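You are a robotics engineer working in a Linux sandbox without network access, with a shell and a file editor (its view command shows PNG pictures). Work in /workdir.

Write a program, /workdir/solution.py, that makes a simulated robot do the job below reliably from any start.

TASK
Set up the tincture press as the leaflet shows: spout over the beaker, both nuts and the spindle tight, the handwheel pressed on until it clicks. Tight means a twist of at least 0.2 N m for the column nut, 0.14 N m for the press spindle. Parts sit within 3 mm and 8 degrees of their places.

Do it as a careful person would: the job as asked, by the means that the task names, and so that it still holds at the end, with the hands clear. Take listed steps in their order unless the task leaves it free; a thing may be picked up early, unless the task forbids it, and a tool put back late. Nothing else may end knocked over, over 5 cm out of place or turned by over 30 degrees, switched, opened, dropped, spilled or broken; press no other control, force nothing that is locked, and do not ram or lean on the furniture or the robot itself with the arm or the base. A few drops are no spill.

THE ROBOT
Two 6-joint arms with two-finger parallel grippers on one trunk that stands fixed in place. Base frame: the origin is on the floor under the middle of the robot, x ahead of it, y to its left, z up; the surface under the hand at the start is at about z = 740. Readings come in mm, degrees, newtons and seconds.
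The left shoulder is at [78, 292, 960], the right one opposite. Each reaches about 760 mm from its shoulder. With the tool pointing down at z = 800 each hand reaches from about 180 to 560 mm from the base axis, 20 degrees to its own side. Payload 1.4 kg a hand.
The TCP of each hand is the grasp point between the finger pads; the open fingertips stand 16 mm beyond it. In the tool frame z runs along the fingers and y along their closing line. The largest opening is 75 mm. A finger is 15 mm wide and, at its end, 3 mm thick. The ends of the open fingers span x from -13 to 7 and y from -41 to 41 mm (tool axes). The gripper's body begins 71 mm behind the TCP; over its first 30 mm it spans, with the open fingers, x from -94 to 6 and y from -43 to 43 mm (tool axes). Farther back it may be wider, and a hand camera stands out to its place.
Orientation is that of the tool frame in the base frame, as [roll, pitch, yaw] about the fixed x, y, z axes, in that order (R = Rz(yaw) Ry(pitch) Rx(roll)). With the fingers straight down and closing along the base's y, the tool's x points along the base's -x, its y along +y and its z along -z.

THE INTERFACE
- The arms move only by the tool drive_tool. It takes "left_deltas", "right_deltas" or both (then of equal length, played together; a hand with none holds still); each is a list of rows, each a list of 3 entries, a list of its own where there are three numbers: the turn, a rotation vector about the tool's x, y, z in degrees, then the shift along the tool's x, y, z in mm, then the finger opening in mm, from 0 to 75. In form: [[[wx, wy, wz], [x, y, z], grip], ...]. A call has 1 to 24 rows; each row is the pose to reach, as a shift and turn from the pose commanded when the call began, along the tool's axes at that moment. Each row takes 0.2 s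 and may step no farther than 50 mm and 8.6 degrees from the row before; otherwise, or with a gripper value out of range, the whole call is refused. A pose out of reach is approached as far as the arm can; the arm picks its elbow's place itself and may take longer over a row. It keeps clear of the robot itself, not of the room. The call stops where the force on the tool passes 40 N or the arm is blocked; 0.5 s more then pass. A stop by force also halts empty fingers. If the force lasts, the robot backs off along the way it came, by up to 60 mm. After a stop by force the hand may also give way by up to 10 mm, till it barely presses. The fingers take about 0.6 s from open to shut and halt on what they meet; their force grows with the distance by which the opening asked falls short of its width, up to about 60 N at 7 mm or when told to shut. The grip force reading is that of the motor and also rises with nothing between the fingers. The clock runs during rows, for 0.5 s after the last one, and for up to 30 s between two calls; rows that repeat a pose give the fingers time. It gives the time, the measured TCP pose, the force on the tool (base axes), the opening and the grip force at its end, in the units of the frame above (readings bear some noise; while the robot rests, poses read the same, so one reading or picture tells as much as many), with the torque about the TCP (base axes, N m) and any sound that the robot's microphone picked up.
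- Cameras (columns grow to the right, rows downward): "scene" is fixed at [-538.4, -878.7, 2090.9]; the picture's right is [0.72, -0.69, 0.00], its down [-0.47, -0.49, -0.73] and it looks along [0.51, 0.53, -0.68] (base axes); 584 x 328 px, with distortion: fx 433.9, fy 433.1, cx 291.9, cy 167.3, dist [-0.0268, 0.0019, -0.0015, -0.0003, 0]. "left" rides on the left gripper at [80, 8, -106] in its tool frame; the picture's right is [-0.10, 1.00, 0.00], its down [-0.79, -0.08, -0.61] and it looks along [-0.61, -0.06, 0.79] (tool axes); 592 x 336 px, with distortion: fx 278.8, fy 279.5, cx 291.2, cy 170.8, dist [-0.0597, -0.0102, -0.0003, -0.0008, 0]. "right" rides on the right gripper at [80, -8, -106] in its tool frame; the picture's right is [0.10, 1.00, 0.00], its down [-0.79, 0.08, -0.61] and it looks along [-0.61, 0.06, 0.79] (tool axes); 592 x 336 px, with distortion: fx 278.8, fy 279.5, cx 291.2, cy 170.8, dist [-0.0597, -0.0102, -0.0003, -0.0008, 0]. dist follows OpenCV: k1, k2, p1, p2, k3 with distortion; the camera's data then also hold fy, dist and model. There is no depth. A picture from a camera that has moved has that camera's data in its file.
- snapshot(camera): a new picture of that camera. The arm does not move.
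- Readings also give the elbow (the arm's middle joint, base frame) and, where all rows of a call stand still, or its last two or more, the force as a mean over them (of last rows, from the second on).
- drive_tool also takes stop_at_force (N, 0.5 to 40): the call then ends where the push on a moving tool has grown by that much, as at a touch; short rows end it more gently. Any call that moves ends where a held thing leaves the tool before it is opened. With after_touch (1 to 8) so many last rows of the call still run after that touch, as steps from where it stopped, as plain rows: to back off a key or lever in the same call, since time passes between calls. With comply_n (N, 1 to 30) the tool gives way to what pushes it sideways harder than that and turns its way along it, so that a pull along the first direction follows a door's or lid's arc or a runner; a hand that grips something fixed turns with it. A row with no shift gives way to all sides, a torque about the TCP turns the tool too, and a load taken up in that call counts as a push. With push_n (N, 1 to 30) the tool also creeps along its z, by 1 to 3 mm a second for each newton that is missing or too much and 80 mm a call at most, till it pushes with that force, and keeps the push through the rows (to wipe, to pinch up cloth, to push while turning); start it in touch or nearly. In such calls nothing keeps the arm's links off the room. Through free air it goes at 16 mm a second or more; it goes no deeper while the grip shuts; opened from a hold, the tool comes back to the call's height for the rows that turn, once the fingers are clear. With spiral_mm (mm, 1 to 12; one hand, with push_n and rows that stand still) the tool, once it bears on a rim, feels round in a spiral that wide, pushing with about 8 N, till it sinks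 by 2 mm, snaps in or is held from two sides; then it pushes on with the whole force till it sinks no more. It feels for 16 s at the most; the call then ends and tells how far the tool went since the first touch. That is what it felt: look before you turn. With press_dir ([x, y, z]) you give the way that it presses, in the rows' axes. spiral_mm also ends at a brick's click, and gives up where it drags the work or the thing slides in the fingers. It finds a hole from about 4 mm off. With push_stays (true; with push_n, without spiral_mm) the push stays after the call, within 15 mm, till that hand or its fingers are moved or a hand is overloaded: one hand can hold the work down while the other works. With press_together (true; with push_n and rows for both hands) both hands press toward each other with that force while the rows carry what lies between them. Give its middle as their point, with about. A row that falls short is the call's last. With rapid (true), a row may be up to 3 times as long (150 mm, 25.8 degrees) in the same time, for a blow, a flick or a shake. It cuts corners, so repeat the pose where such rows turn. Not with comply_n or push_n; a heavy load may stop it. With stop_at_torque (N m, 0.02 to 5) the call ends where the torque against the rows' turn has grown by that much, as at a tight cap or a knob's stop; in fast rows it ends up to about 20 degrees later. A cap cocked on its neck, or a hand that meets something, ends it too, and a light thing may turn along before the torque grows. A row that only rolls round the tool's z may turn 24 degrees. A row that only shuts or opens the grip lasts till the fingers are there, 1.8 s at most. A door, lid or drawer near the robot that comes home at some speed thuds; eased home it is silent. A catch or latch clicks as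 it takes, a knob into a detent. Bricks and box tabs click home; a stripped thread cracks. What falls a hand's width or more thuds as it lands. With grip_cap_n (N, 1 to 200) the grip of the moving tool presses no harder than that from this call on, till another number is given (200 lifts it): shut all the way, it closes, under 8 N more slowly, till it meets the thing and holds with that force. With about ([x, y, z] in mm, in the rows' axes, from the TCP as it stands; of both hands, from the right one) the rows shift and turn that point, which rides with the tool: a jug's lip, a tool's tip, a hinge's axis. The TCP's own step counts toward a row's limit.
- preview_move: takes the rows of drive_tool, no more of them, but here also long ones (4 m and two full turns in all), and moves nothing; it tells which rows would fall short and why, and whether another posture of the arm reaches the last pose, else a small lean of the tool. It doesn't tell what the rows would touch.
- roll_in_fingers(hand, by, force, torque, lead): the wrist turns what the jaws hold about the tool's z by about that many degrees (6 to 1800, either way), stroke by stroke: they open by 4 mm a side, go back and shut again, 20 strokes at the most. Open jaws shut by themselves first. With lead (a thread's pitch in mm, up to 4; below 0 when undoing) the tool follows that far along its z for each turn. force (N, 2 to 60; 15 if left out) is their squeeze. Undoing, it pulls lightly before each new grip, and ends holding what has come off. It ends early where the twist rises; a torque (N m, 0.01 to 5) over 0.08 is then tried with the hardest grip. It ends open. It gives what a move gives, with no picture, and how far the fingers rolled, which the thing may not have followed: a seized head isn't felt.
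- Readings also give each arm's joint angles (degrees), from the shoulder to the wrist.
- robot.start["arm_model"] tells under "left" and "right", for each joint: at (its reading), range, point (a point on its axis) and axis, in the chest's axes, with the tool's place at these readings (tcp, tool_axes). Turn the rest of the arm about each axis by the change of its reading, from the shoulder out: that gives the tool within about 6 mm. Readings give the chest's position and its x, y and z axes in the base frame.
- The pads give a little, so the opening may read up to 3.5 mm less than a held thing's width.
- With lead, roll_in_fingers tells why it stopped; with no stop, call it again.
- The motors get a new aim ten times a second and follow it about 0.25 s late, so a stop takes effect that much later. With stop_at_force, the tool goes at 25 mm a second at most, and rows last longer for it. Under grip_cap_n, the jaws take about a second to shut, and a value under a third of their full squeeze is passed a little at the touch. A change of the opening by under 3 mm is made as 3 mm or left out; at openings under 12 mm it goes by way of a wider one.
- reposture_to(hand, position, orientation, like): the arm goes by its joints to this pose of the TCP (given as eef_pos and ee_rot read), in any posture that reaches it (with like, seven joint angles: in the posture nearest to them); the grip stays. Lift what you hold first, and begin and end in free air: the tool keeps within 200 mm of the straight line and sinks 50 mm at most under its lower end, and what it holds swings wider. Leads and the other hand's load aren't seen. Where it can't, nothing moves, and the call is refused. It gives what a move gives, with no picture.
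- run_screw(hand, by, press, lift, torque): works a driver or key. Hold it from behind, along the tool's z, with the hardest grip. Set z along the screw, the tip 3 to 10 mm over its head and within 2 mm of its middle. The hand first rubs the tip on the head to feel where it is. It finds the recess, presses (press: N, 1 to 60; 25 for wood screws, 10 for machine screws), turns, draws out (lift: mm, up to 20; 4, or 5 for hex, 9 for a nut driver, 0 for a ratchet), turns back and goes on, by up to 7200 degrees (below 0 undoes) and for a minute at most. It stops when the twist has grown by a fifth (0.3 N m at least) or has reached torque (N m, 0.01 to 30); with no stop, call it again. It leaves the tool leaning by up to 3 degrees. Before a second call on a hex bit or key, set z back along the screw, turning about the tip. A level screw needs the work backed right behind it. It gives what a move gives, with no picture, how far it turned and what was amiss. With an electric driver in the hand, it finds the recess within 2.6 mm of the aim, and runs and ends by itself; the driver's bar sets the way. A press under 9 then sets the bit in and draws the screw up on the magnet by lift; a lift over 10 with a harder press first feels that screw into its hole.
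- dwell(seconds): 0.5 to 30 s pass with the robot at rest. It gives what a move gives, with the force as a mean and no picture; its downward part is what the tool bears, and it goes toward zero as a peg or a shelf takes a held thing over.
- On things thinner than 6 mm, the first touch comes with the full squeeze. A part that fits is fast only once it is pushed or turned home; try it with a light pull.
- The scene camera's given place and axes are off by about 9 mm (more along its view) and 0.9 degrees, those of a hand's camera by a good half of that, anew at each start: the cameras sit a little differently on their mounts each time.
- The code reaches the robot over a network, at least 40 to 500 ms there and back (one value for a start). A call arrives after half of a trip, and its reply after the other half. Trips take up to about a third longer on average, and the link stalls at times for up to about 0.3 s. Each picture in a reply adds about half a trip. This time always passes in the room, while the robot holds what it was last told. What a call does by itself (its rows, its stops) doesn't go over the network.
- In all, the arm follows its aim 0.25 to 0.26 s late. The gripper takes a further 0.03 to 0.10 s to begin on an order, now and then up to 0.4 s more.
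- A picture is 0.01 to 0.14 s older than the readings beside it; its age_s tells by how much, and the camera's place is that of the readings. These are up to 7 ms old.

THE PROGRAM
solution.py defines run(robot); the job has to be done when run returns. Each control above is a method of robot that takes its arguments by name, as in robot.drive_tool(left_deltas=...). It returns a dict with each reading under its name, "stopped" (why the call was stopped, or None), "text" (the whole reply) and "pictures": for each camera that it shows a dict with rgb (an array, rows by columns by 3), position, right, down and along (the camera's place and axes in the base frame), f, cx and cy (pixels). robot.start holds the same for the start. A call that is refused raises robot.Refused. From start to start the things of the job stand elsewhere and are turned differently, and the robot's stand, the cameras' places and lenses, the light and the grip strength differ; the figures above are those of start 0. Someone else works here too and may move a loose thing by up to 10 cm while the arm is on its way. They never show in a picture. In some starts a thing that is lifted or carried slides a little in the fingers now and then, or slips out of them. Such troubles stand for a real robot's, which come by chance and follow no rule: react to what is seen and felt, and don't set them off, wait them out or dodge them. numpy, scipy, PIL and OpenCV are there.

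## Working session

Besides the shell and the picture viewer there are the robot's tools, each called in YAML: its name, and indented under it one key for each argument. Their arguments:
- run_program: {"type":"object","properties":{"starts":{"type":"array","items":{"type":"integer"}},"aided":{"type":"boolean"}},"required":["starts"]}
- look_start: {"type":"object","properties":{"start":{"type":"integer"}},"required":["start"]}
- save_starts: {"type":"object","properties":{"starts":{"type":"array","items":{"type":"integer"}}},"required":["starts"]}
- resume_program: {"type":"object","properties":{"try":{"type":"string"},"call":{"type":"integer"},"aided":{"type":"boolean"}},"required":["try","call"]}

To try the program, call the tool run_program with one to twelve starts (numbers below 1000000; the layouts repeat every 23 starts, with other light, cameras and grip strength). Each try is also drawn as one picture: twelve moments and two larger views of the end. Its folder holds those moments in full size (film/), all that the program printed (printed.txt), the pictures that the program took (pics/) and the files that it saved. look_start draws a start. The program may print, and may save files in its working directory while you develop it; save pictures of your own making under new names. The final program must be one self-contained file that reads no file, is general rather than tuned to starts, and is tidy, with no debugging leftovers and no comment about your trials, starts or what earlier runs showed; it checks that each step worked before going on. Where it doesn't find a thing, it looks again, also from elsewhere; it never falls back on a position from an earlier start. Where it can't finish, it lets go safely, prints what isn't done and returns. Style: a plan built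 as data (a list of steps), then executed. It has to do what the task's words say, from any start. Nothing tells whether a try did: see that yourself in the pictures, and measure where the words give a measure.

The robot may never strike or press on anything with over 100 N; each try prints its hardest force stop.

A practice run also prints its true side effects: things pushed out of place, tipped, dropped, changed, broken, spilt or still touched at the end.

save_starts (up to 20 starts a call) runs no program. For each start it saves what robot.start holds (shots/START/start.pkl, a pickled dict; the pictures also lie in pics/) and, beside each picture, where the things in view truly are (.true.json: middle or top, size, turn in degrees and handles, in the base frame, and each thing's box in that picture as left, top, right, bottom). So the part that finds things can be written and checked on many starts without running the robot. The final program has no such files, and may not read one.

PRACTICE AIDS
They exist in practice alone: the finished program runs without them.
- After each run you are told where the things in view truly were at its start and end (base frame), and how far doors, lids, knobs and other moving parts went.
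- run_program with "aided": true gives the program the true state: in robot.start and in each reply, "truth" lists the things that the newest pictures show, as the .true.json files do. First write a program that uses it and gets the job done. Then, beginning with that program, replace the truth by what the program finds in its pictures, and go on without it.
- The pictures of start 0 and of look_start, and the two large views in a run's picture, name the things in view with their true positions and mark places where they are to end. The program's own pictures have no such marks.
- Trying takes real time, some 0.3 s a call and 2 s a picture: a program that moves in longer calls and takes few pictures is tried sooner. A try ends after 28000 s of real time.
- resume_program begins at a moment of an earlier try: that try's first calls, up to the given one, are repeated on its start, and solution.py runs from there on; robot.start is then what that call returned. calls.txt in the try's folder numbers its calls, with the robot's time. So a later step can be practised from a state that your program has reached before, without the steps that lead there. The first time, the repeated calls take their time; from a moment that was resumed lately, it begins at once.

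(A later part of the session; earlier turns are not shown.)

View /workdir/tmp/a.png

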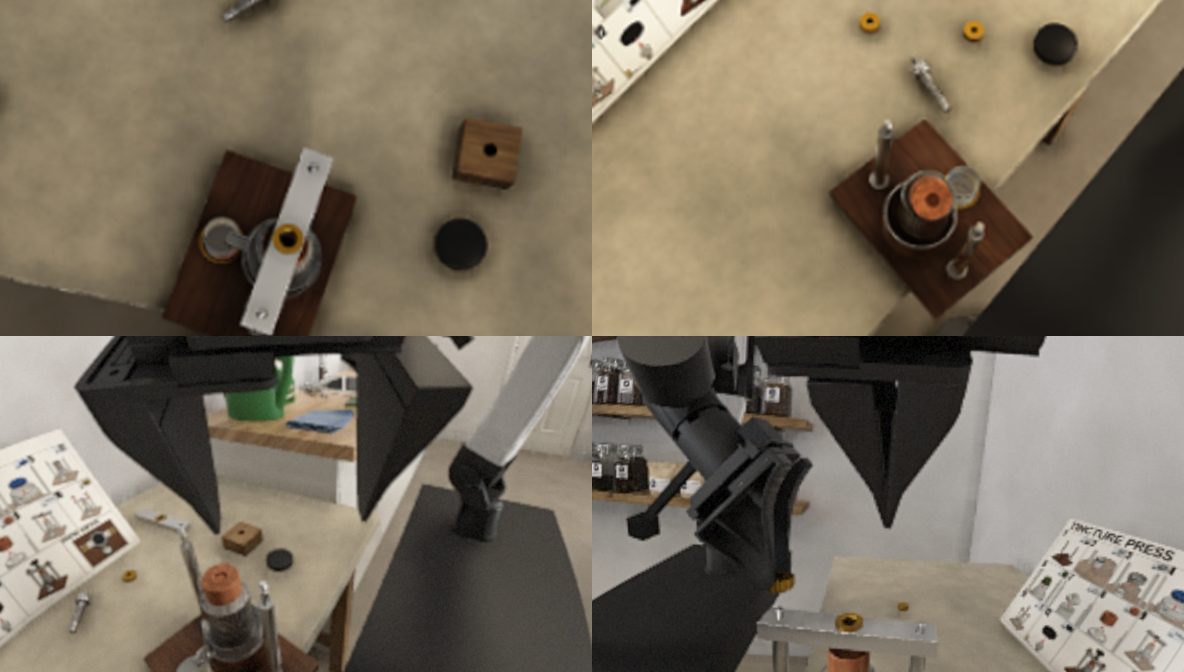

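```bash
cd /workdir; ls; wc -l src/*.py dev/*.py; cat mk.sh; cat tmp/ed.py
```

```text
__pycache__
dev
mk.sh
old
pics
runs
shots
solution.py
src
start0
tmp
   186 src/a_geometry.py
   232 src/b_shapes.py
   250 src/c_vision.py
   207 src/d_belief.py
   230 src/e_arms.py
   311 src/f_planning.py
   159 src/g_finding.py
   170 src/h_scout.py
   297 src/i_carrier.py
   291 src/j_fitter.py
    72 src/k_plan.py
    72 dev/ba.py
    10 dev/dr.py
    15 dev/e1.py
    37 dev/e2.py
    41 dev/e3.py
   110 dev/exp.py
    59 dev/finger.py
    55 dev/fit.py
    19 dev/kin0.py
    18 dev/lay.py
    55 dev/ld.py
    72 dev/lib0.py
   137 dev/mock.py
    27 dev/off.py
    22 dev/pf.py
    15 dev/sh.py
    21 dev/shapes0.py
    17 dev/sheet.py
    33 dev/sv.py
    15 dev/truth.py
   124 dev/vis0.py
    37 dev/x1.py
    25 dev/x2.py
    12 dev/x3.py
    47 dev/x4.py
   107 dev/x5.py
    14 dev/x5a.py
    31 dev/x6.py
   153 dev/x7.py
    20 dev/x8.py
  3825 total
# dev build: tmp/dev.py; with "s" as first argument also solution.py
cat src/[a-y]_*.py dev/exp.py > tmp/dev.py; python -m py_compile tmp/dev.py
if [ "$1" = s ]; then shift; cat tmp/dev.py $(for f in "$@"; do echo dev/$f.py; done) > solution.py; python -m py_compile solution.py; fi
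import sys,glob
def sub(path,old,new,count=1):
    if '/' not in path:path=glob.glob(f'/workdir/src/{path}*.py')[0][9:]
    s=open('/workdir/'+path).read()
    if s.count(old)<1:print('MISSING in',path,':',old[:70]);return
    if s.count(old)>1 and count==1:print('AMBIGUOUS in',path,':',old[:70]);return
    open('/workdir/'+path,'w').write(s.replace(old,new))
def cut(path,a,b,new):
    "replace from the start of a up to (not including) b"
    if '/' not in path:path=glob.glob(f'/workdir/src/{path}*.py')[0][9:]
    s=open('/workdir/'+path).read()
    if s.count(a)!=1:print('BAD START in',path,s.count(a),a[:70]);return
    i=s.index(a);j=len(s) if b is None else s.index(b,i+1)
    open('/workdir/'+path,'w').write(s[:i]+new+s[j:])
```

```bash
cd /workdir; cat src/a_*.py src/b_*.py
```

```text
import contextlib
import functools
import itertools
import math
import re
from dataclasses import dataclass, field, replace

import cv2
import numpy as np
from scipy.linalg import block_diag
from scipy.optimize import least_squares
from scipy.spatial.transform import Rotation

# ---------------------------------------------------------------- geometry (mm, degrees)

TABLE = 740.0
UP = np.array([0.0, 0.0, 1.0])
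DOWN = np.diag([-1.0, 1.0, -1.0])


def spin(axis, angle):
    """The turn round a coordinate axis. Like most helpers here, it also takes arrays."""
    a, i, j = np.radians(angle), (axis + 1) % 3, (axis + 2) % 3
    R = np.zeros(a.shape + (3, 3))
    R[..., axis, axis] = 1
    R[..., i, i] = R[..., j, j] = np.cos(a)
    R[..., j, i], R[..., i, j] = np.sin(a), -np.sin(a)
    return R


rot_x, rot_y, rot_z = (functools.partial(spin, axis) for axis in range(3))


def rot(vector):
    return cv2.Rodrigues(np.radians(np.asarray(vector, float)))[0]


def rotvec(R):
    return Rotation.from_matrix(R).as_rotvec(degrees=True)


def pose(R=np.eye(3), p=np.zeros(3)):
    T = np.zeros(np.broadcast_shapes(R.shape[:-2], np.shape(p)[:-1]) + (4, 4))
    T[..., :3, :3], T[..., :3, 3], T[..., 3, 3] = R, p, 1
    return T


def inverse(T):
    return np.linalg.inv(T)


def apply(T, points):
    if np.ndim(points) == 1:
        return T[..., :3, :3] @ points + T[..., :3, 3]
    return points @ np.swapaxes(T[..., :3, :3], -1, -2) + T[..., None, :3, 3]


def shifted(T, by):
    return pose(T[..., :3, :3], T[..., :3, 3] + by)


def raised(T, by):
    return shifted(T, np.multiply.outer(by, UP))


def turned(T, angle, about):
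    """T after a turn round the vertical through a point."""
    R = rot_z(angle)
    return pose(R, about - (R @ about[..., None])[..., 0]) @ T


def between(A, B, t):
    return pose(A[:3, :3] @ rot(rotvec(A[:3, :3].T @ B[:3, :3]) * t), A[:3, 3] * (1 - t) + B[:3, 3] * t)


def on_table(x, y, yaw=0.0):
    return pose(rot_z(yaw), [x, y, TABLE])


def hand_pose(p, yaw, pitch):
    """The fingers close level and point `pitch` off straight down, towards `yaw`."""
    return pose(rot_z(yaw) @ rot_y(np.negative(pitch)) @ DOWN, p)


def wrap(angle, period=360.0):
    return (angle + period / 2) % period - period / 2


def bearing(v):
    return np.degrees(np.arctan2(v[..., 1], v[..., 0]))


def heading(angle):
    return rot_z(angle)[..., 0]


def yaw_of(T):
    return bearing(T[..., :3, 0])


def tilt_of(T):
    return np.degrees(np.arccos(np.clip(T[..., 2, 2], -1, 1)))


def norm(v):
    return np.sqrt(np.square(v).sum(-1))


def unit(v):
    return v / (norm(v)[..., None] + 1e-9)


def grid(*axes):
    return np.stack(np.meshgrid(*axes, indexing="ij"), -1).reshape(-1, len(axes))


def span(half, step):
    n = int(half / step + 1e-6)
    return np.arange(-n, n + 1) * step


def best_of(costs):
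    return np.unravel_index(costs.argmin(), costs.shape)


# ---------------------------------------------------------------- arm kinematics

SIGN = {"left": 1, "right": -1}
LOW = np.array([-148.0, -88, 2, -88, 2, -118])
HIGH = np.array([173.0, 118, 175, 88, 178, 118])
UPPER_ARM, FOREARM, WRIST = 264.0, np.array([245.0, 0, 60]), 74.0
HAND = np.array([44.0, 0, 166.3])


def shoulder(side):
    return np.array([60.0, 300.0 * SIGN[side], 960.0])


def chain(side, q):
    """A point on each joint's axis, the axes, and the tool's pose."""
    s = SIGN[side]
    A1 = rot_z(-s * q[..., 0])
    A2 = A1 @ rot_y(q[..., 1])
    A3 = A2 @ rot_y(q[..., 2] - 90)
    A4 = A3 @ rot_y(q[..., 3] - 90)
    A5 = A4 @ rot_x(s * (q[..., 4] - 90))
    R = A5 @ rot_z(s * q[..., 5]) @ DOWN
    p2 = shoulder(side) + 20 * A1[..., 0]
    p3 = p2 + UPPER_ARM * A2[..., 2]
    p4 = p3 + A3 @ FOREARM
    p5 = p4 - WRIST * A4[..., 2]
    axes = [-s * A1[..., 2], A1[..., 1], A1[..., 1], A1[..., 1], s * A4[..., 0], s * A5[..., 2]]
    return np.stack([p2 - 20 * A1[..., 0], p2, p3, p4, p5, p5], -2), np.stack(axes, -2), pose(R, p5 + R @ HAND)


def forward(side, q):
    return chain(side, q)[2]


def solve(side, T):
    """The joint angles for a tool pose. Where it is too far away, the elbow comes out stretched."""
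    s = SIGN[side]
    w = T[..., :3, 3] - T[..., :3, :3] @ HAND - shoulder(side)
    azimuth = bearing(w)
    M = rot_z(-azimuth) @ T[..., :3, :3] @ DOWN
    lean = np.arctan2(M[..., 0, 2], M[..., 2, 2])
    swing = np.arcsin(np.clip(-M[..., 1, 2], -1, 1))
    roll = np.arctan2(M[..., 1, 0], M[..., 1, 1])
    r, z = norm(w[..., :2]) - 20 + WRIST * np.sin(lean), w[..., 2] + WRIST * np.cos(lean)
    fore = norm(FOREARM)
    bend = np.arccos(np.clip((r * r + z * z - UPPER_ARM ** 2 - fore ** 2) / (2 * UPPER_ARM * fore), -1, 1))
    q2 = np.degrees(np.arctan2(r, z) - np.arctan2(fore * np.sin(bend), UPPER_ARM + fore * np.cos(bend)))
    q3 = np.degrees(bend + math.atan2(FOREARM[2], FOREARM[0]))
    return np.stack([-s * azimuth, q2, q3, np.degrees(lean) + 180 - q2 - q3,
                     90 + s * np.degrees(swing), s * np.degrees(roll)], -1)


def slack(q):
    """How many degrees the joints are from their limits and the elbow from being stretched."""
    return np.minimum(np.minimum(q - LOW, HIGH - q).min(-1), 0.6 * (q[..., 2] - 24))


def twists(side, q, about):
    """Per degree of each joint: the shift of a point riding on the tool, and the tool's turn."""
    points, axes, _ = chain(side, q)
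    return np.vstack([np.radians(np.cross(axes, about - points)).T, axes.T])


# ---------------------------------------------------------------- shapes of the parts

# How a line of a part shows in pictures: as a step in colour, a thin stroke, or a blue stripe.
EDGE, WIRE, STRIPE = range(3)


def circle(r, z, at, step):
    n = max(10, int(2 * math.pi * r / step))
    a = (np.arange(n) + 0.5) * 2 * math.pi / n
    return (np.c_[at[0] + r * np.cos(a), at[1] + r * np.sin(a), np.full(n, z)],
            np.c_[-np.sin(a), np.cos(a), np.zeros(n)])


def segment(a, b, step):
    a, b = np.asarray(a, float), np.asarray(b, float)
    n = max(2, int(norm(b - a) / step))
    return a + (b - a) * ((np.arange(n) + 0.5) / n)[:, None], np.tile((b - a) / norm(b - a), (n, 1))


@dataclass
class Drum:
    """A cylinder along the part's z. `shows` names its plain edges: top, bottom, sides."""
    r: float
    z0: float
    z1: float
    shows: str = "tbs"
    at: tuple = (0.0, 0.0)
    hollow: bool = False
    look = EDGE

    def edges(self, eye, step):
        found = [circle(self.r, z, self.at, step) for z, key in ((self.z1, "t"), (self.z0, "b")) if key in self.shows]
        if "s" in self.shows:
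            away = eye[:2] - self.at
            half = math.degrees(math.acos(min(1.0, self.r / max(norm(away), 1e-6))))
            for angle in (bearing(away) - half, bearing(away) + half):
                foot = np.r_[self.at, 0.0] + self.r * heading(angle)
                found.append(segment(foot + self.z0 * UP, foot + self.z1 * UP, step))
        return found

    def hides(self, points, rays, near):
        o = points[:, :2] - self.at
        a, b = (rays[:, :2] ** 2).sum(1), (o * rays[:, :2]).sum(1)
        disc = b * b - a * ((o * o).sum(1) - (self.r - 0.3) ** 2)
        root = np.sqrt(np.maximum(disc, 0))
        enter, leave = (-b - root) / a, (-b + root) / a
        za, zb = (self.z0 + 0.3 - points[:, 2]) / rays[:, 2], (self.z1 - 0.3 - points[:, 2]) / rays[:, 2]
        low, high = np.maximum(np.minimum(za, zb), near), np.minimum(np.maximum(za, zb), 1)
        if self.hollow:
            return (disc > 0) & (((enter > low) & (enter < high)) | ((leave > low) & (leave < high)))
        return (disc > 0) & (np.maximum(enter, low) < np.minimum(leave, high))

    def distance(self, points):
        radial = norm(points[:, :2] - self.at) - self.r
        if self.hollow:
            radial = np.abs(radial + 0.7) - 0.7
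        axial = np.maximum(self.z0 - points[:, 2], points[:, 2] - self.z1)
        return np.hypot(np.maximum(radial, 0), np.maximum(axial, 0)) + np.minimum(np.maximum(radial, axial), 0)

    def skin(self):
        return [circle(self.r, z, self.at, 8)[0] for z in np.linspace(self.z0, self.z1, 2 + int((self.z1 - self.z0) / 20))]

    def corners(self):
        return grid([self.at[0] - self.r, self.at[0] + self.r], [self.at[1] - self.r, self.at[1] + self.r],
                    [self.z0, self.z1])


@dataclass
class Box:
    low: tuple
    high: tuple
    shows: bool = True
    look = EDGE

    def edges(self, eye, step):
        pairs = itertools.combinations(self.corners(), 2) if self.shows else ()
        return [segment(a, b, step) for a, b in pairs if np.count_nonzero(a != b) == 1]

    def hides(self, points, rays, near):
        a, b = (np.add(self.low, 0.3) - points) / rays, (np.subtract(self.high, 0.3) - points) / rays
        return np.maximum(np.minimum(a, b).max(1), near) < np.minimum(np.maximum(a, b).min(1), 1)

    def distance(self, points):
        out = np.maximum(self.low - points, points - self.high)
        return norm(np.maximum(out, 0)) + np.minimum(out.max(1), 0)

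    def skin(self):
        return [self.corners()] + [points for points, _ in Box(self.low, self.high).edges(None, 10)]

    def corners(self):
        return grid(*zip(self.low, self.high))


@dataclass
class Ring:
    """A circle drawn on a part: the edge of a hole, or the middle of a wire or a stripe."""
    r: float
    z: float
    at: tuple = (0.0, 0.0)
    look: int = EDGE
    near_half: bool = False

    def edges(self, eye, step):
        points, directions = circle(self.r, self.z, self.at, min(step, self.r / 3))
        seen = ((points[:, :2] - self.at) * (eye - points)[:, :2]).sum(1) > (0 if self.near_half else -np.inf)
        return [(points[seen], directions[seen])]


@dataclass
class Line:
    a: tuple
    b: tuple
    look: int = EDGE

    def edges(self, eye, step):
        return [segment(self.a, self.b, step)]


class Shape:
    def __init__(self, *pieces, step=3.0):
        self.pieces, self.step = pieces, step
        self.solids = [p for p in pieces if isinstance(p, (Drum, Box))]
        corners = np.vstack([p.corners() for p in self.solids])
        self.low, self.high = corners.min(0), corners.max(0)
        self.middle = (self.low + self.high) / 2
        self.radius = norm(self.high - self.low) / 2
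        self.height = self.high[2]
        self.skin = np.vstack([points for solid in self.solids for points in solid.skin()])

    def outline(self, eye):
        """Points on the edges as seen from `eye`, their directions, and their looks."""
        found = [(p, d, np.full(len(p), piece.look)) for piece in self.pieces for p, d in piece.edges(eye, self.step)]
        return tuple(np.concatenate(column) for column in zip(*found))

    def hides(self, eye, points):
        rays = eye - points
        rays[np.abs(rays) < 1e-6] = 1e-6
        near = 1 / norm(rays)
        return np.any([solid.hides(points, rays, near) for solid in self.solids], axis=0)

    def distance(self, points):
        return np.min([solid.distance(points) for solid in self.solids], axis=0)


PEDESTAL = (0.0, 22.0)
BEAKER_RING = (0.0, -45.5)
COLUMNS = ((72.0, 22.0), (-72.0, 22.0))
BOARD_TOP, PEDESTAL_TOP, COLUMN_TOP, STUD_TOP = 18.0, 64.0, 178.5, 205.0
SPOUT = Shape(Box((-7, -62, 5), (7, -38, 6.5), False), Line((-6.3, -61.8, 5.7), (6.3, -61.8, 5.7), WIRE),
              *[line for x in (-6.3, 6.3) for line in (
                  Line((x, -38, 13.8), (x, -61.8, 13.8), WIRE), Line((x, -61.8, 13.8), (x, -61.8, 5), WIRE),
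                  Line((1.1 * x, -38, 5), (1.1 * x, -61.8, 5)))], step=2.0)

SHAPES = {
    "base": Shape(Box((-100, -78, 0), (100, 78, BOARD_TOP)), Drum(42, BOARD_TOP, PEDESTAL_TOP, "bs", PEDESTAL),
                  Ring(40.5, 65.6, PEDESTAL, WIRE), Ring(23.1, 19.9, BEAKER_RING, WIRE),
                  *[piece for at in COLUMNS for piece in (
                      Drum(12.4, BOARD_TOP, 23.7, "t", at), Drum(7.7, 26, COLUMN_TOP, "ts", at),
                      Drum(3.9, COLUMN_TOP, STUD_TOP, "ts", at))], step=4.0),
    "beaker": Shape(Drum(20, 0, 39.6, "bs", hollow=True), Ring(19.9, 33.8, look=STRIPE), step=2.5),
    "pan": Shape(Drum(38, 0, 22, "s", hollow=True), Ring(38, 0, near_half=True), Ring(36.7, 1.6),
                 Ring(37.4, 21.6, look=WIRE), *SPOUT.pieces, step=2.5),
    "plate": Shape(Drum(26.3, 0.3, 10, "tb"), Ring(3.8, 9.7)),
    "basket": Shape(Drum(29, 0, 70, "bs", hollow=True), Ring(28.4, 70, look=WIRE)),
    "herb": Shape(Drum(23.7, 1, 47), Ring(24, 24, look=WIRE, near_half=True)),
    "piston": Shape(Drum(26.4, 0, 12), Drum(10.8, 12, 29.5, "ts")),
    "block": Shape(Drum(22, 0, 24), Ring(7.6, 24)),
    "bar": Shape(Box((-88, -15, 0), (88, 15, 17.8)), Drum(13.8, 17.8, 22, "tb"), Ring(8.2, 22),
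                 Ring(4.3, 17.8, (72, 0)), Ring(4.3, 17.8, (-72, 0))),
    "nut": Shape(Drum(13.9, 4, 14), Drum(8.5, 0, 4, ""), Ring(4.0, 14), step=2.0),
    "spindle": Shape(Drum(5.7, 0, 23.4, "bs"), Drum(6.3, 23.4, 60.7, "s"), Drum(12.8, 60.7, 74.3),
                     Drum(3.9, 74.3, 85.2, "ts"), step=2.0),
    "wheel": Shape(Drum(28.5, 5.8, 18), Drum(12, 0, 5.8, "")),
    "rest": Shape(Box((-32, -32, 0), (32, 32, 34)), Ring(7, 34)),
}


def lying(kind, x, y, yaw=0.0):
    """The pose of a part that lies on the table by itself."""
    flat = pose(rot_y(-83.3) @ rot_z(180), [42, 0, 5.7]) if kind == "spindle" else pose()
    return on_table(x, y, yaw) @ flat


# Straight edges of the left gripper's fingers with the jaws shut; the right one is its mirror image.
FINGER_EDGES = np.array([
    [-8.36, -0.12, 13.25, -43.27, -1.68, -27.13], [7.11, -2.64, 12.95, 6.61, -7.1, -9.8],
    [7.1, -8.47, -15.53, 6.92, -22.85, -49.58], [3.0, -24.25, -62.44, -10.0, -24.28, -62.4],
    [-7.64, 0.12, 12.42, -36.09, 1.47, -20.13], [7.04, 3.04, 13.08, 6.91, 6.75, -7.13],
    [7.08, 7.59, -12.45, 6.64, 20.31, -41.87], [5.44, 24.47, -50.0, 4.77, 25.06, -63.89]])
FINGER_DARK_SIDE = np.array([1, -1, -1, -1, -1, 1, 1, 1])
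FINGER_HULLS = (
    [[7, 0, 16], [-8, 0, 16], [7, 3, 16], [7, 7, -10], [-29, 0, -10], [-29, 4, -10]],
    [[7, 7, -10], [7, 0, -10], [-29, 0, -10], [7, 24, -47], [6, 25, -66], [-62, 0, -42], [-56, 25, -56],
     [-62, 0, -66], [6, 0, -66]],
    [[-62, 0, -42], [-95, 0, -53], [-95, 0, -66], [-95, 25, -66], [-95, 25, -56], [-56, 25, -56], [-56, 25, -66]])


def gripper_hulls(side, opening):
    """Convex pieces of the gripper, in the tool's frame."""
    half = opening / 2
    hulls = [(np.array(hull, float) + [0, half, 0]) * [1, way, 1] for hull in FINGER_HULLS for way in (1, -1)]
    hulls.append(grid([-10, 7], [half - 33, half + 20], [-76, -65]) * [1, SIGN[side], 1])
    hulls.append(grid([-94, 6], [-43, 43], [-92, -75]))
    return hulls


@functools.lru_cache(maxsize=None)
def gripper_balls(side, opening):
    """The gripper as balls (x, y, z, radius in the tool's frame), with a margin that grows away from the tips."""
    points = np.vstack([np.linspace(a, b, 2 + int(norm(a - b) / 5)) for hull in gripper_hulls(side, opening)[:6]
                        for a, b in itertools.combinations(hull, 2)])
    cells = np.floor(points / np.where(points[:, 2:] > -12, [6, 3, 6], [13, 9, 13]))
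    points = points[np.unique(cells, axis=0, return_index=True)[1]]
    fingers = np.c_[points, np.interp(-points[:, 2], [0, 60], [0, 6])]
    rails = np.c_[grid(np.linspace(-84, -4, 4), [-32, 0, 32], [-80]), np.full(12, 21)]
    return np.vstack([fingers, rails, [[-44, 0, -112, 42], [-44, 0, -140, 42], [-44, 0, -170, 46], [5, 0, -120, 20],
                                       [30, 0, -120, 20], [56, 0, -120, 20], [84, 8 * SIGN[side], -117, 32]]])


def arm_balls(side, q, opening):
    """Middles and radii of balls that cover an arm, for each of the postures."""
    points, _, tool = chain(side, q)
    hand = gripper_balls(side, round(opening))
    links = [np.linspace(points[..., k, :], points[..., k + 1, :], n, axis=-2) for k, n in ((1, 6), (2, 7), (3, 2))]
    radii = np.r_[0, np.full(5, 60), np.full(7, 52), np.full(2, 48), hand[:, 3]]
    return np.concatenate(links + [apply(tool, hand[:, :3])], -2), radii


BODY = Shape(Box((-80, -450, 850), (162, 450, 895)), Box((-80, -450, TABLE), (140, 450, 850)),
             *[Drum(58, 895, 1050, at=shoulder(side)[:2]) for side in SIGN])
```

```bash
cd /workdir; cat src/c_*.py src/d_*.py
```

```text
# ---------------------------------------------------------------- pictures

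FAR = 9999.0


def picture_pose(picture):
    return pose(np.c_[picture["right"], picture["down"], picture["along"]], picture["position"])


def screw_motion(x):
    return pose(rot(x[3:]), x[:3])


@dataclass(eq=False)
class Stance:
    """An arm at rest: its joints as read, and by how much they truly differ just now."""
    arm: object
    joints: np.ndarray
    opening: float
    play: np.ndarray = field(default_factory=lambda: np.zeros(6))

    def nudge(self, step):
        self.play = self.play + step

    def true_joints(self):
        return self.joints + self.arm.offset + self.play

    def tool(self):
        return forward(self.arm.side, self.true_joints())

    def hulls(self):
        """Convex pieces of the arm's links and of its hand, in the base frame."""
        points, _, tool = chain(self.arm.side, self.true_joints())
        cube = grid(*[(-1.0, 1.0)] * 3)
        links = [np.vstack([a + cube * r, b + cube * r]) for a, b, r in zip(points[1:4], points[2:5], (56, 44, 36))]
        own = gripper_hulls(self.arm.side, self.opening) + [grid([-76, -12], [-32, 32], [-190, -90]),
                                                            grid([-20, 98], [-22, 22], [-136, -100])]
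        return links, [apply(tool, hull) for hull in own]


@dataclass(eq=False)
class Mount:
    """A camera's pose on its gripper."""
    local: np.ndarray

    def nudge(self, step):
        self.local = self.local @ screw_motion(step)


@dataclass(eq=False)
class Thing:
    """A part. `local` is its pose on its parent: the table (None), another thing, or an arm."""
    kind: str
    local: np.ndarray
    parent: object = None
    support: float = 0.0

    def nudge(self, step):
        self.local = self.local @ pose(p=self.shape.middle) @ screw_motion(step) @ pose(p=-self.shape.middle)

    @property
    def shape(self):
        return SHAPES[self.kind]

    @property
    def pose(self):
        return self.local if self.parent is None else self.parent.pose @ self.local

    @property
    def position(self):
        return self.pose[:3, 3]

    @property
    def middle(self):
        return apply(self.pose, self.shape.middle)

    @property
    def skin(self):
        return apply(self.pose, self.shape.skin)


class View:
    """A picture from a hand's camera."""

    def __init__(self, picture, stance):
        self.stance, self.arm, self.rgb = stance, stance.arm, picture["rgb"]
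        self.image = cv2.GaussianBlur(self.rgb.astype(np.float32), (0, 0), 0.6)
        self.focal = np.array([picture["f"], picture.get("fy", picture["f"])])
        self.centre = np.array([picture["cx"], picture["cy"]])
        self.lens = picture.get("dist", [0.0] * 5)
        self.size = np.array(self.rgb.shape[1::-1])
        self.free_depth = np.full(self.rgb.shape[:2], FAR, np.float32)
        self.edge_maps = {}

    def camera(self):
        return self.stance.tool() @ self.arm.mount.local

    def project(self, points):
        """Pixels of points given in the camera's frame."""
        z = np.maximum(points[..., 2], 1.0)
        x, y = points[..., 0] / z, points[..., 1] / z
        r = np.minimum(x * x + y * y, 2.4)
        k1, k2, p1, p2, k3 = self.lens
        gain = 1 + r * (k1 + r * (k2 + r * k3))
        return np.stack([x * gain + 2 * p1 * x * y + p2 * (r + 2 * x * x),
                         y * gain + p1 * (r + 2 * y * y) + 2 * p2 * x * y], -1) * self.focal + self.centre

    def pixels(self, points):
        return self.project(apply(inverse(self.camera()), points))

    def depths(self, hulls):
        """Per pixel, from which depth on one of the convex hulls hides things."""
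        depth, to_camera = np.full(self.rgb.shape[:2], FAR, np.float32), inverse(self.camera())
        for points in sorted((apply(to_camera, hull) for hull in hulls), key=lambda points: -points[:, 2].min()):
            ahead, behind = points[points[:, 2] > 10, None], points[points[:, 2] <= 10]
            if len(ahead):
                cuts = behind + (ahead - behind) * (10 - behind[:, 2:]) / (ahead - behind)[..., 2:]
                corners = self.project(np.vstack([*ahead, *cuts])).round().astype(np.int32)
                cv2.fillConvexPoly(depth, cv2.convexHull(corners), points[:, 2].min())
        return depth

    def cover_robot(self, other):
        """Marks what the gripper, the arms and the robot's platform hide."""
        own = [apply(self.stance.tool(), hull) for hull in gripper_hulls(self.arm.side, self.stance.opening)]
        rest = self.stance.hulls()[0][:1] + sum(other.hulls(), [])
        rest += [grid([100, 162], [y, y + 50], [850, 895]) for y in range(-450, 450, 50)]
        self.free_depth = cv2.erode(self.depths(rest) * (self.depths(own) == FAR), np.ones((7, 7), np.uint8))

    def index(self, uv):
        ij = np.clip(uv + 0.5, 0, self.size - 1).astype(int)
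        return ij[..., 1], ij[..., 0]

    def shows(self, uv, depth):
        return (uv > 3).all(-1) & (uv < self.size - 4).all(-1) & (self.free_depth[self.index(uv)] > depth)

    def sample(self, uv, image=None):
        image = self.image if image is None else image
        found = cv2.remap(image, uv.reshape(len(uv), -1, 2).astype(np.float32), None, cv2.INTER_LINEAR,
                          borderMode=cv2.BORDER_REPLICATE)
        return found.reshape(uv.shape[:-1] + image.shape[2:])

    def linearise(self, to_camera, points, directions):
        """Pixels of edge points, the edges' normals, and how the pixels move with the points."""
        local = apply(to_camera, points)
        uv = self.project(local)
        moves = (self.project(local[:, None] + 0.05 * to_camera[:3, :3].T) - uv[:, None]) / 0.05
        along = unit(np.einsum("nik,ni->nk", moves, directions))
        return uv, along[:, ::-1] * [1, -1], moves

    def stripes(self):
        """How much bluer each pixel is than its surroundings."""
        blue = np.log((self.image[..., 2] + 15) / (self.image[..., 0] + 15))
        return cv2.GaussianBlur(blue, (0, 0), 1.4) - cv2.GaussianBlur(blue, (0, 0), 5)

    def find_edges(self, uv, normals, looks, reach):
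        """How far along its normal each edge lies from where it is expected, and how clear it is."""
        steps = np.arange(-reach - 2, reach + 2.01, 0.5)
        along = normals[:, ::-1] * [1, -1]
        across = (uv[:, None, None] + steps[:, None, None] * normals[:, None, None]
                  + np.array([-1.5, 0, 1.5])[:, None] * along[:, None, None])
        profile = self.sample(across).mean(2)
        step_edge = norm(profile[:, 5:-3] - profile[:, 3:-5])
        line = 0.6 * norm(profile[:, 4:-4] - (profile[:, 8:] + profile[:, :-8]) / 2)
        stripe = 300 * self.sample(across[:, 4:-4], self.stripes).mean(2).clip(0) if STRIPE in looks else 0
        strength, steps = np.choose(looks[:, None], (step_edge, line, stripe)), steps[4:-4]
        peak = np.zeros(strength.shape, bool)
        peak[:, 1:-1] = (strength[:, 1:-1] >= strength[:, :-2]) & (strength[:, 1:-1] > strength[:, 2:])
        best = np.clip((np.sqrt(strength) * peak * np.exp(-(steps / reach) ** 2)).argmax(1), 1, len(steps) - 2)
        rows = np.arange(len(best))
        a, b, c = strength[rows, best - 1], strength[rows, best], strength[rows, best + 1]
        shift = steps[best] + 0.25 * (a - c) / np.minimum(a - 2 * b + c, -1e-6) * peak[rows, best]
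        return shift, np.clip((b / (3 + 0.05 * profile.mean((1, 2))) - 0.7) / 1.5, 0, 1) * peak[rows, best]

    def edge_score(self, uv, normals, looks, blur):
        """How much the picture looks like an edge with that normal near those pixels, up to 1."""
        if blur not in self.edge_maps:
            smooth = cv2.GaussianBlur(self.image, (0, 0), 0.7)
            level = 8 * (2 + 0.04 * cv2.GaussianBlur(smooth.mean(2), (0, 0), 3))
            gx, gy = cv2.Sobel(smooth, -1, 1, 0), cv2.Sobel(smooth, -1, 0, 1)
            xx, xy, yy = ((a * b).sum(2) / level ** 2 for a, b in ((gx, gx), (gx, gy), (gy, gy)))
            power = [xx * c * c + 2 * xy * c * s + yy * s * s for c, s, _ in heading(np.arange(8) * 22.5).tolist()]
            maps = np.array([p / (1 + p) for p in power], np.float32)
            maps = [*(maps - 0.8 * np.roll(maps, 4, 0)), np.tanh(self.stripes / 0.08)]
            maps = np.array([cv2.GaussianBlur(m * (self.free_depth != 0), (0, 0), blur) for m in maps])
            maps[:, [0, -1]] = maps[:, :, [0, -1]] = 0
            self.edge_maps[blur] = (maps * 120).astype(np.int8)
        sector = np.round(np.arctan2(normals[..., 1], normals[..., 0]) * 8 / math.pi).astype(int) % 8
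        return self.edge_maps[blur][(np.where(looks == STRIPE, 8, sector), *self.index(uv))] / np.float32(120)

    def in_sight(self, points, things):
        """Which of some points that lie close together the picture shows, unhidden by the things."""
        camera = self.camera()
        eye, local = camera[:3, 3], apply(inverse(camera), points)
        seen = (local[:, 2] > 30) & self.shows(self.project(local), local[:, 2])
        sight, size = points.mean(0) - eye, norm(points - points.mean(0)).max()
        for thing in things:
            to_thing = thing.middle - eye
            aside = norm(to_thing - sight * np.clip(to_thing @ sight / (sight @ sight), 0, 1))
            if seen.any() and aside < size + thing.shape.radius:
                to_local = inverse(thing.pose)
                seen[seen] = ~thing.shape.hides(apply(to_local, eye), apply(to_local, points[seen]))
        return seen

    def outline(self, thing, others=()):
        """The edges of a thing that this view should show, in the thing's own frame."""
        T = thing.pose
        points, directions, looks = thing.shape.outline(apply(inverse(T), self.camera()[:3, 3]))
        seen = self.in_sight(apply(T, points), dict.fromkeys([thing, *others]))
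        return points[seen], directions[seen], looks[seen]


def find_mount(views, nominal):
    """Where the camera truly sits on the gripper, from the outline of the fingers."""
    side = views[0].arm.side
    mirror = [1, SIGN[side], 1]

    def finger_points(view):
        lines = [(line.reshape(2, 3) + [0, np.sign(line[4]) * view.stance.opening / 2, 0]) * mirror
                 for line in FINGER_EDGES]
        return (np.concatenate(c) for c in zip(*[segment(a, b, norm(b - a) / 14.5) for a, b in lines]))

    def mount(x):
        return pose(rot(x[3:]) @ nominal[:3, :3], nominal[:3, 3] + x[:3])

    shifts = grid(span(14, 1), span(10, 1), span(14, 1))
    score = np.zeros(len(shifts))
    for view in views[:3]:
        points, directions = (column[::2] for column in finger_points(view))
        normals = view.linearise(inverse(nominal), points, directions)[1]
        uv = view.project(apply(inverse(nominal), points - shifts[:, None]))
        grey = np.log(view.image.mean(2) + 15)
        contrast = view.sample(uv + 2 * normals, grey) - view.sample(uv - 2 * normals, grey)
        score += np.clip(contrast * SIGN[side] * np.repeat(FINGER_DARK_SIDE, 7), -0.6, 0.6).mean(1)
    x = np.r_[shifts[score.argmax()], 0, 0, 0]
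    prior = np.array([5, 4, 5, 0.3, 0.3, 0.3]) ** -2.0
    for reach in (4, 3, 2, 2, 2):
        H, b = np.diag(prior), -prior * x
        for view in views:
            points, directions = finger_points(view)
            uv, normals, moves = view.linearise(inverse(mount(x)), points, directions)
            shift, clear = view.find_edges(uv, normals, np.full(len(uv), EDGE), reach)
            slope = np.einsum("nik,nk->ni", moves, normals)
            J = -np.c_[slope, np.radians(np.cross(points - mount(x)[:3, 3], slope))]
            weight = clear * view.shows(uv, 0) / (1 + (shift / (0.2 * reach)) ** 2) * 8 / len(views)
            H, b = H + J.T @ (J * weight[:, None]), b + J.T @ (weight * shift)
        x = x + np.linalg.solve(H, b)
    return mount(x)


# ---------------------------------------------------------------- what is known, and how well

PLAY = np.array([0.22, 0.2, 0.25, 0.3, 0.35, 0.25])


def doubt_on_table(kind, size):
    """The spread of a part's pose, in mm and degrees along its own axes, where it lies on the table."""
    return size * np.array([0.1, 1, 1, 1, 0.1, 0.1] if kind == "spindle" else [1, 1, 0.01, 0.01, 0.01, 0.8])


def offset_prior(side):
    """The joints' true angles differ from the readings in ways that turn the hand more than they shift it."""
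    q = np.array([0.0, 16, 82, 82, 90, 0])
    J = twists(side, q, forward(side, q)[:3, 3]) / np.array([3, 3, 3, 2, 1.7, 3])[:, None]
    return inverse(J.T @ J)


def frame_twists(T, origin, about):
    """Per mm and degree along a frame's own axes: the shift of a point riding on it, and its turn."""
    R = T[:3, :3]
    return np.block([[R, np.radians(np.cross(R.T, about - origin)).T], [0 * R, R]])


class Belief:
    """A Kalman filter over the arms' errors and the things' poses, with six unknowns for each."""

    def __init__(self):
        self.keys, self.P, self.things = [], np.zeros((0, 0)), []

    def block(self, key):
        first = 6 * self.keys.index(key)
        return slice(first, first + 6)

    def reset(self, key, spread):
        """Starts afresh on a key, with a covariance or six standard deviations."""
        self.forget(key)
        self.keys.append(key)
        self.P = block_diag(self.P, spread if np.ndim(spread) == 2 else np.diag(np.square(spread)))

    def forget(self, key):
        if key in self.keys:
            self.P = np.delete(np.delete(self.P, self.block(key), 0), self.block(key), 1)
            self.keys.remove(key)

    def loosen(self, key, spread, kept=1.0):
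        block = self.block(key)
        self.P[block] *= kept
        self.P[:, block] *= kept
        self.P[block, block] += np.diag(np.square(spread))

    def follow(self, old, new):
        """The play in an arm's joints changes as it moves."""
        moved = norm(new.joints - old.joints)
        kept = math.exp(-moved / 60) * (1 - 0.3 * min(moved, 1))
        new.play = old.play * kept
        self.keys[self.keys.index(old)] = new
        self.loosen(new, PLAY * math.sqrt(1 - kept ** 2), kept)

    def put(self, thing, parent, local, spread):
        thing.parent, thing.local = parent, local
        self.reset(thing, spread)
        if thing not in self.things:
            self.things.append(thing)

    @contextlib.contextmanager
    def recalling(self, views):
        """Lets pictures be used that were taken from earlier stances."""
        earlier = {view.stance for view in views} - set(self.keys)
        for stance in earlier:
            self.reset(stance, PLAY)
        yield
        for stance in earlier:
            self.forget(stance)

    def saved(self, *more):
        return self.P.copy(), self.keys[:], self.things[:], [(key, dict(vars(key))) for key in (*self.keys, *more)]

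    def restore(self, saved):
        P, self.keys[:], self.things[:], states = saved
        self.P = P.copy()
        for key, state in states:
            vars(key).update(state)

    def nudge(self, step):
        for key, part in zip(self.keys, step.reshape(-1, 6)):
            key.nudge(part)

    def influence(self, owner, about):
        """How each unknown shifts and turns a thing, a view or a stance at a point."""
        M = np.zeros((6, len(self.P)))
        if isinstance(owner, Thing):
            M[:, self.block(owner)] = frame_twists(owner.pose, owner.middle, about)
            M += self.influence(getattr(owner.parent, "stance", owner.parent), about)
        elif isinstance(owner, View):
            M[:, self.block(owner.arm.mount)] = frame_twists(owner.camera(), owner.camera()[:3, 3], about)
            M += self.influence(owner.stance, about)
        elif owner is not None:
            M[:, self.block(owner)] = M[:, self.block(owner.arm)] = twists(owner.arm.side, owner.true_joints(), about)
        return M

    def relation(self, view, thing):
        return self.influence(thing, thing.middle) - self.influence(view, thing.middle)

    def seek(self, view, thing, budget):
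        """Scores and changes of the unknowns that bring the thing's outline near edges, each in another way."""
        points, directions, looks = view.outline(thing, self.things)
        if len(points) < 14:
            return
        T, every, M = thing.pose, 1 + len(points) // 130, self.relation(view, thing)
        world = apply(T, points[::every])
        uv, normals, moves = view.linearise(inverse(view.camera()), world, directions[::every] @ T[:3, :3].T)
        moves = np.concatenate([moves, np.radians(np.cross((world - thing.middle)[..., None], moves, axis=1))], 1)
        root = np.linalg.cholesky(M @ self.P @ M.T + np.diag([0.3, 0.3, 0.3, 0.01, 0.01, 0.01]))
        _, sizes, axes = np.linalg.svd(np.einsum("nik,nk->ni", moves, normals) @ root, full_matrices=False)
        reach, step = 3.5 * sizes / math.sqrt(len(uv)), 1.0
        while np.prod(1 + 2 * np.floor(reach / step)) > budget:
            step *= 1.1
        trials = grid(*[span(3.5, 3.5 * step / r) for r in reach + 1e-9])
        trials = trials[norm(trials) < 4.5]
        motions = (trials @ axes @ root.T).astype(np.float32)
        shifts = np.tensordot(motions, moves.astype(np.float32), (1, 1))
        blur = 1.0 if step < 1.7 else 2.0
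        score = view.edge_score(uv.astype(np.float32) + shifts, normals, looks[::every], blur).mean(1)
        score *= 1 - 0.012 * np.square(trials).sum(1)
        for _ in range(3):
            k = score.argmax()
            if score[k] > 0:
                yield score[k], self.P @ M.T @ np.linalg.solve(root @ root.T, motions[k])
            score[norm((trials - trials[k]) * reach) < 12] = 0

    def refine(self, view, thing, x):
        """Applies a change of the unknowns and improves on it. Tells which share of the outline then meets edges."""
        self.nudge(x)
        for k, reach in enumerate((3, 3, 2, 2)):
            if k in (0, 2):
                outline = view.outline(thing, self.things)
            if len(outline[0]) < 8:
                return 0.0
            H, b, met = self.evidence(view, thing, *outline, reach)
            M = self.relation(view, thing)
            gain = self.P @ M.T @ inverse(np.eye(6) + H @ M @ self.P @ M.T)
            step = gain @ (b + H @ M @ x) - x
            self.nudge(step)
            x = x + step
        P = self.P - gain @ H @ M @ self.P
        self.P = (P + P.T) / 2
        return met / max(len(outline[0]), 24)

    def match(self, view, thing, needed=0.4, guesses=None, tries=3):
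        """Lays the thing's outline on a picture's edges. Keeps the result where enough of it is met; tells how much."""
        before, starts = self.saved(), []
        for thing.local in [thing.local] if guesses is None else guesses:
            starts += [(*start, thing.local) for start in self.seek(view, thing, 12000 if guesses is None else 3000)]
        starts.sort(key=lambda start: -start[0])
        best, after = 0.0, before
        for score, x, local in starts[:tries]:
            if best < 0.62 and score > 0.7 * starts[0][0]:
                self.restore(before)
                thing.local = local
                support = self.refine(view, thing, x)
                if support > 1.25 * best:
                    best, after = support, self.saved()
        self.restore(after if best >= needed else before)
        return best

    def find_spout(self, views, pan, reach, likely=0.0):
        """Turns the pan to where the pictures show its spout; where they don't, to the likeliest hidden place."""
        turns = span(reach, 1.0)
        points, directions, _ = SPOUT.outline(None)
        T = pan.pose @ pose(rot_z(turns))
        points, directions = apply(T, points).reshape(-1, 3), (directions @ T[:, :3, :3].swapaxes(1, 2)).reshape(-1, 3)
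        score = -4 * np.tanh(np.abs(wrap(turns - likely)) / 15) - np.abs(wrap(turns - likely)) / 200
        for view in views:
            uv, normals, moves = view.linearise(inverse(view.camera()), points, directions)
            merit = (view.edge_score(uv, normals, EDGE, 1.0) - 0.12) * view.in_sight(points, self.things)
            score += merit.reshape(len(turns), -1).sum(1) * min(norm(moves).mean(), 1.5) ** 2
        pan.local = pan.local @ pose(rot_z(turns[score.argmax()]))
        turn, block = np.r_[np.radians(np.cross(UP, pan.shape.middle)), UP], self.block(pan)
        self.P[block, block] += 2 * np.outer(turn, turn)
        return score.max()

    def let_slip(self, thing, amount=1.0):
        """A held thing may have slid, mostly up or down, and swung between the pads."""
        B = inverse(frame_twists(thing.local, apply(thing.local, thing.shape.middle), np.zeros(3)))
        up, block = np.r_[thing.parent.pose[2, :3], 0, 0, 0], self.block(thing)
        spread = np.diag(np.square([0.25, 0.1, 0.25, 0.3, 1.5, 0.3])) + 0.3 * np.outer(up, up)
        self.P[block, block] += amount ** 2 * B @ spread @ B.T

    @staticmethod
    def evidence(view, thing, points, directions, looks, reach):
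        """What a picture's edges say about a shift and turn of the thing, allowing for flaws of its model."""
        T, about, camera = thing.pose, thing.middle, view.camera()
        world = apply(T, points)
        uv, normals, moves = view.linearise(inverse(camera), world, directions @ T[:3, :3].T)
        shift, clear = view.find_edges(uv, normals, looks, reach)
        slope = np.einsum("nik,nk->ni", moves, normals)
        J = np.c_[slope, np.radians(np.cross(world - about, slope))]
        weight = clear / (1 + (shift / (0.3 * reach)) ** 2) * 3 / math.sqrt(1 + len(points) / 60)
        H, b = J.T @ (J * weight[:, None]), J.T @ (weight * shift)
        sight = about - camera[:3, 3]
        blur = 0.1 + 0.0004 * norm(sight)
        flaws = block_diag(blur ** 2 * np.eye(3) + np.outer(sight, sight) * (0.4 / thing.shape.radius) ** 2,
                           (40 * blur / thing.shape.radius) ** 2 * np.eye(3))
        damping = inverse(np.eye(6) + H @ flaws)
        return damping @ H, damping @ b, np.count_nonzero((clear > 0.2) & (np.abs(shift) < 1.2))
```

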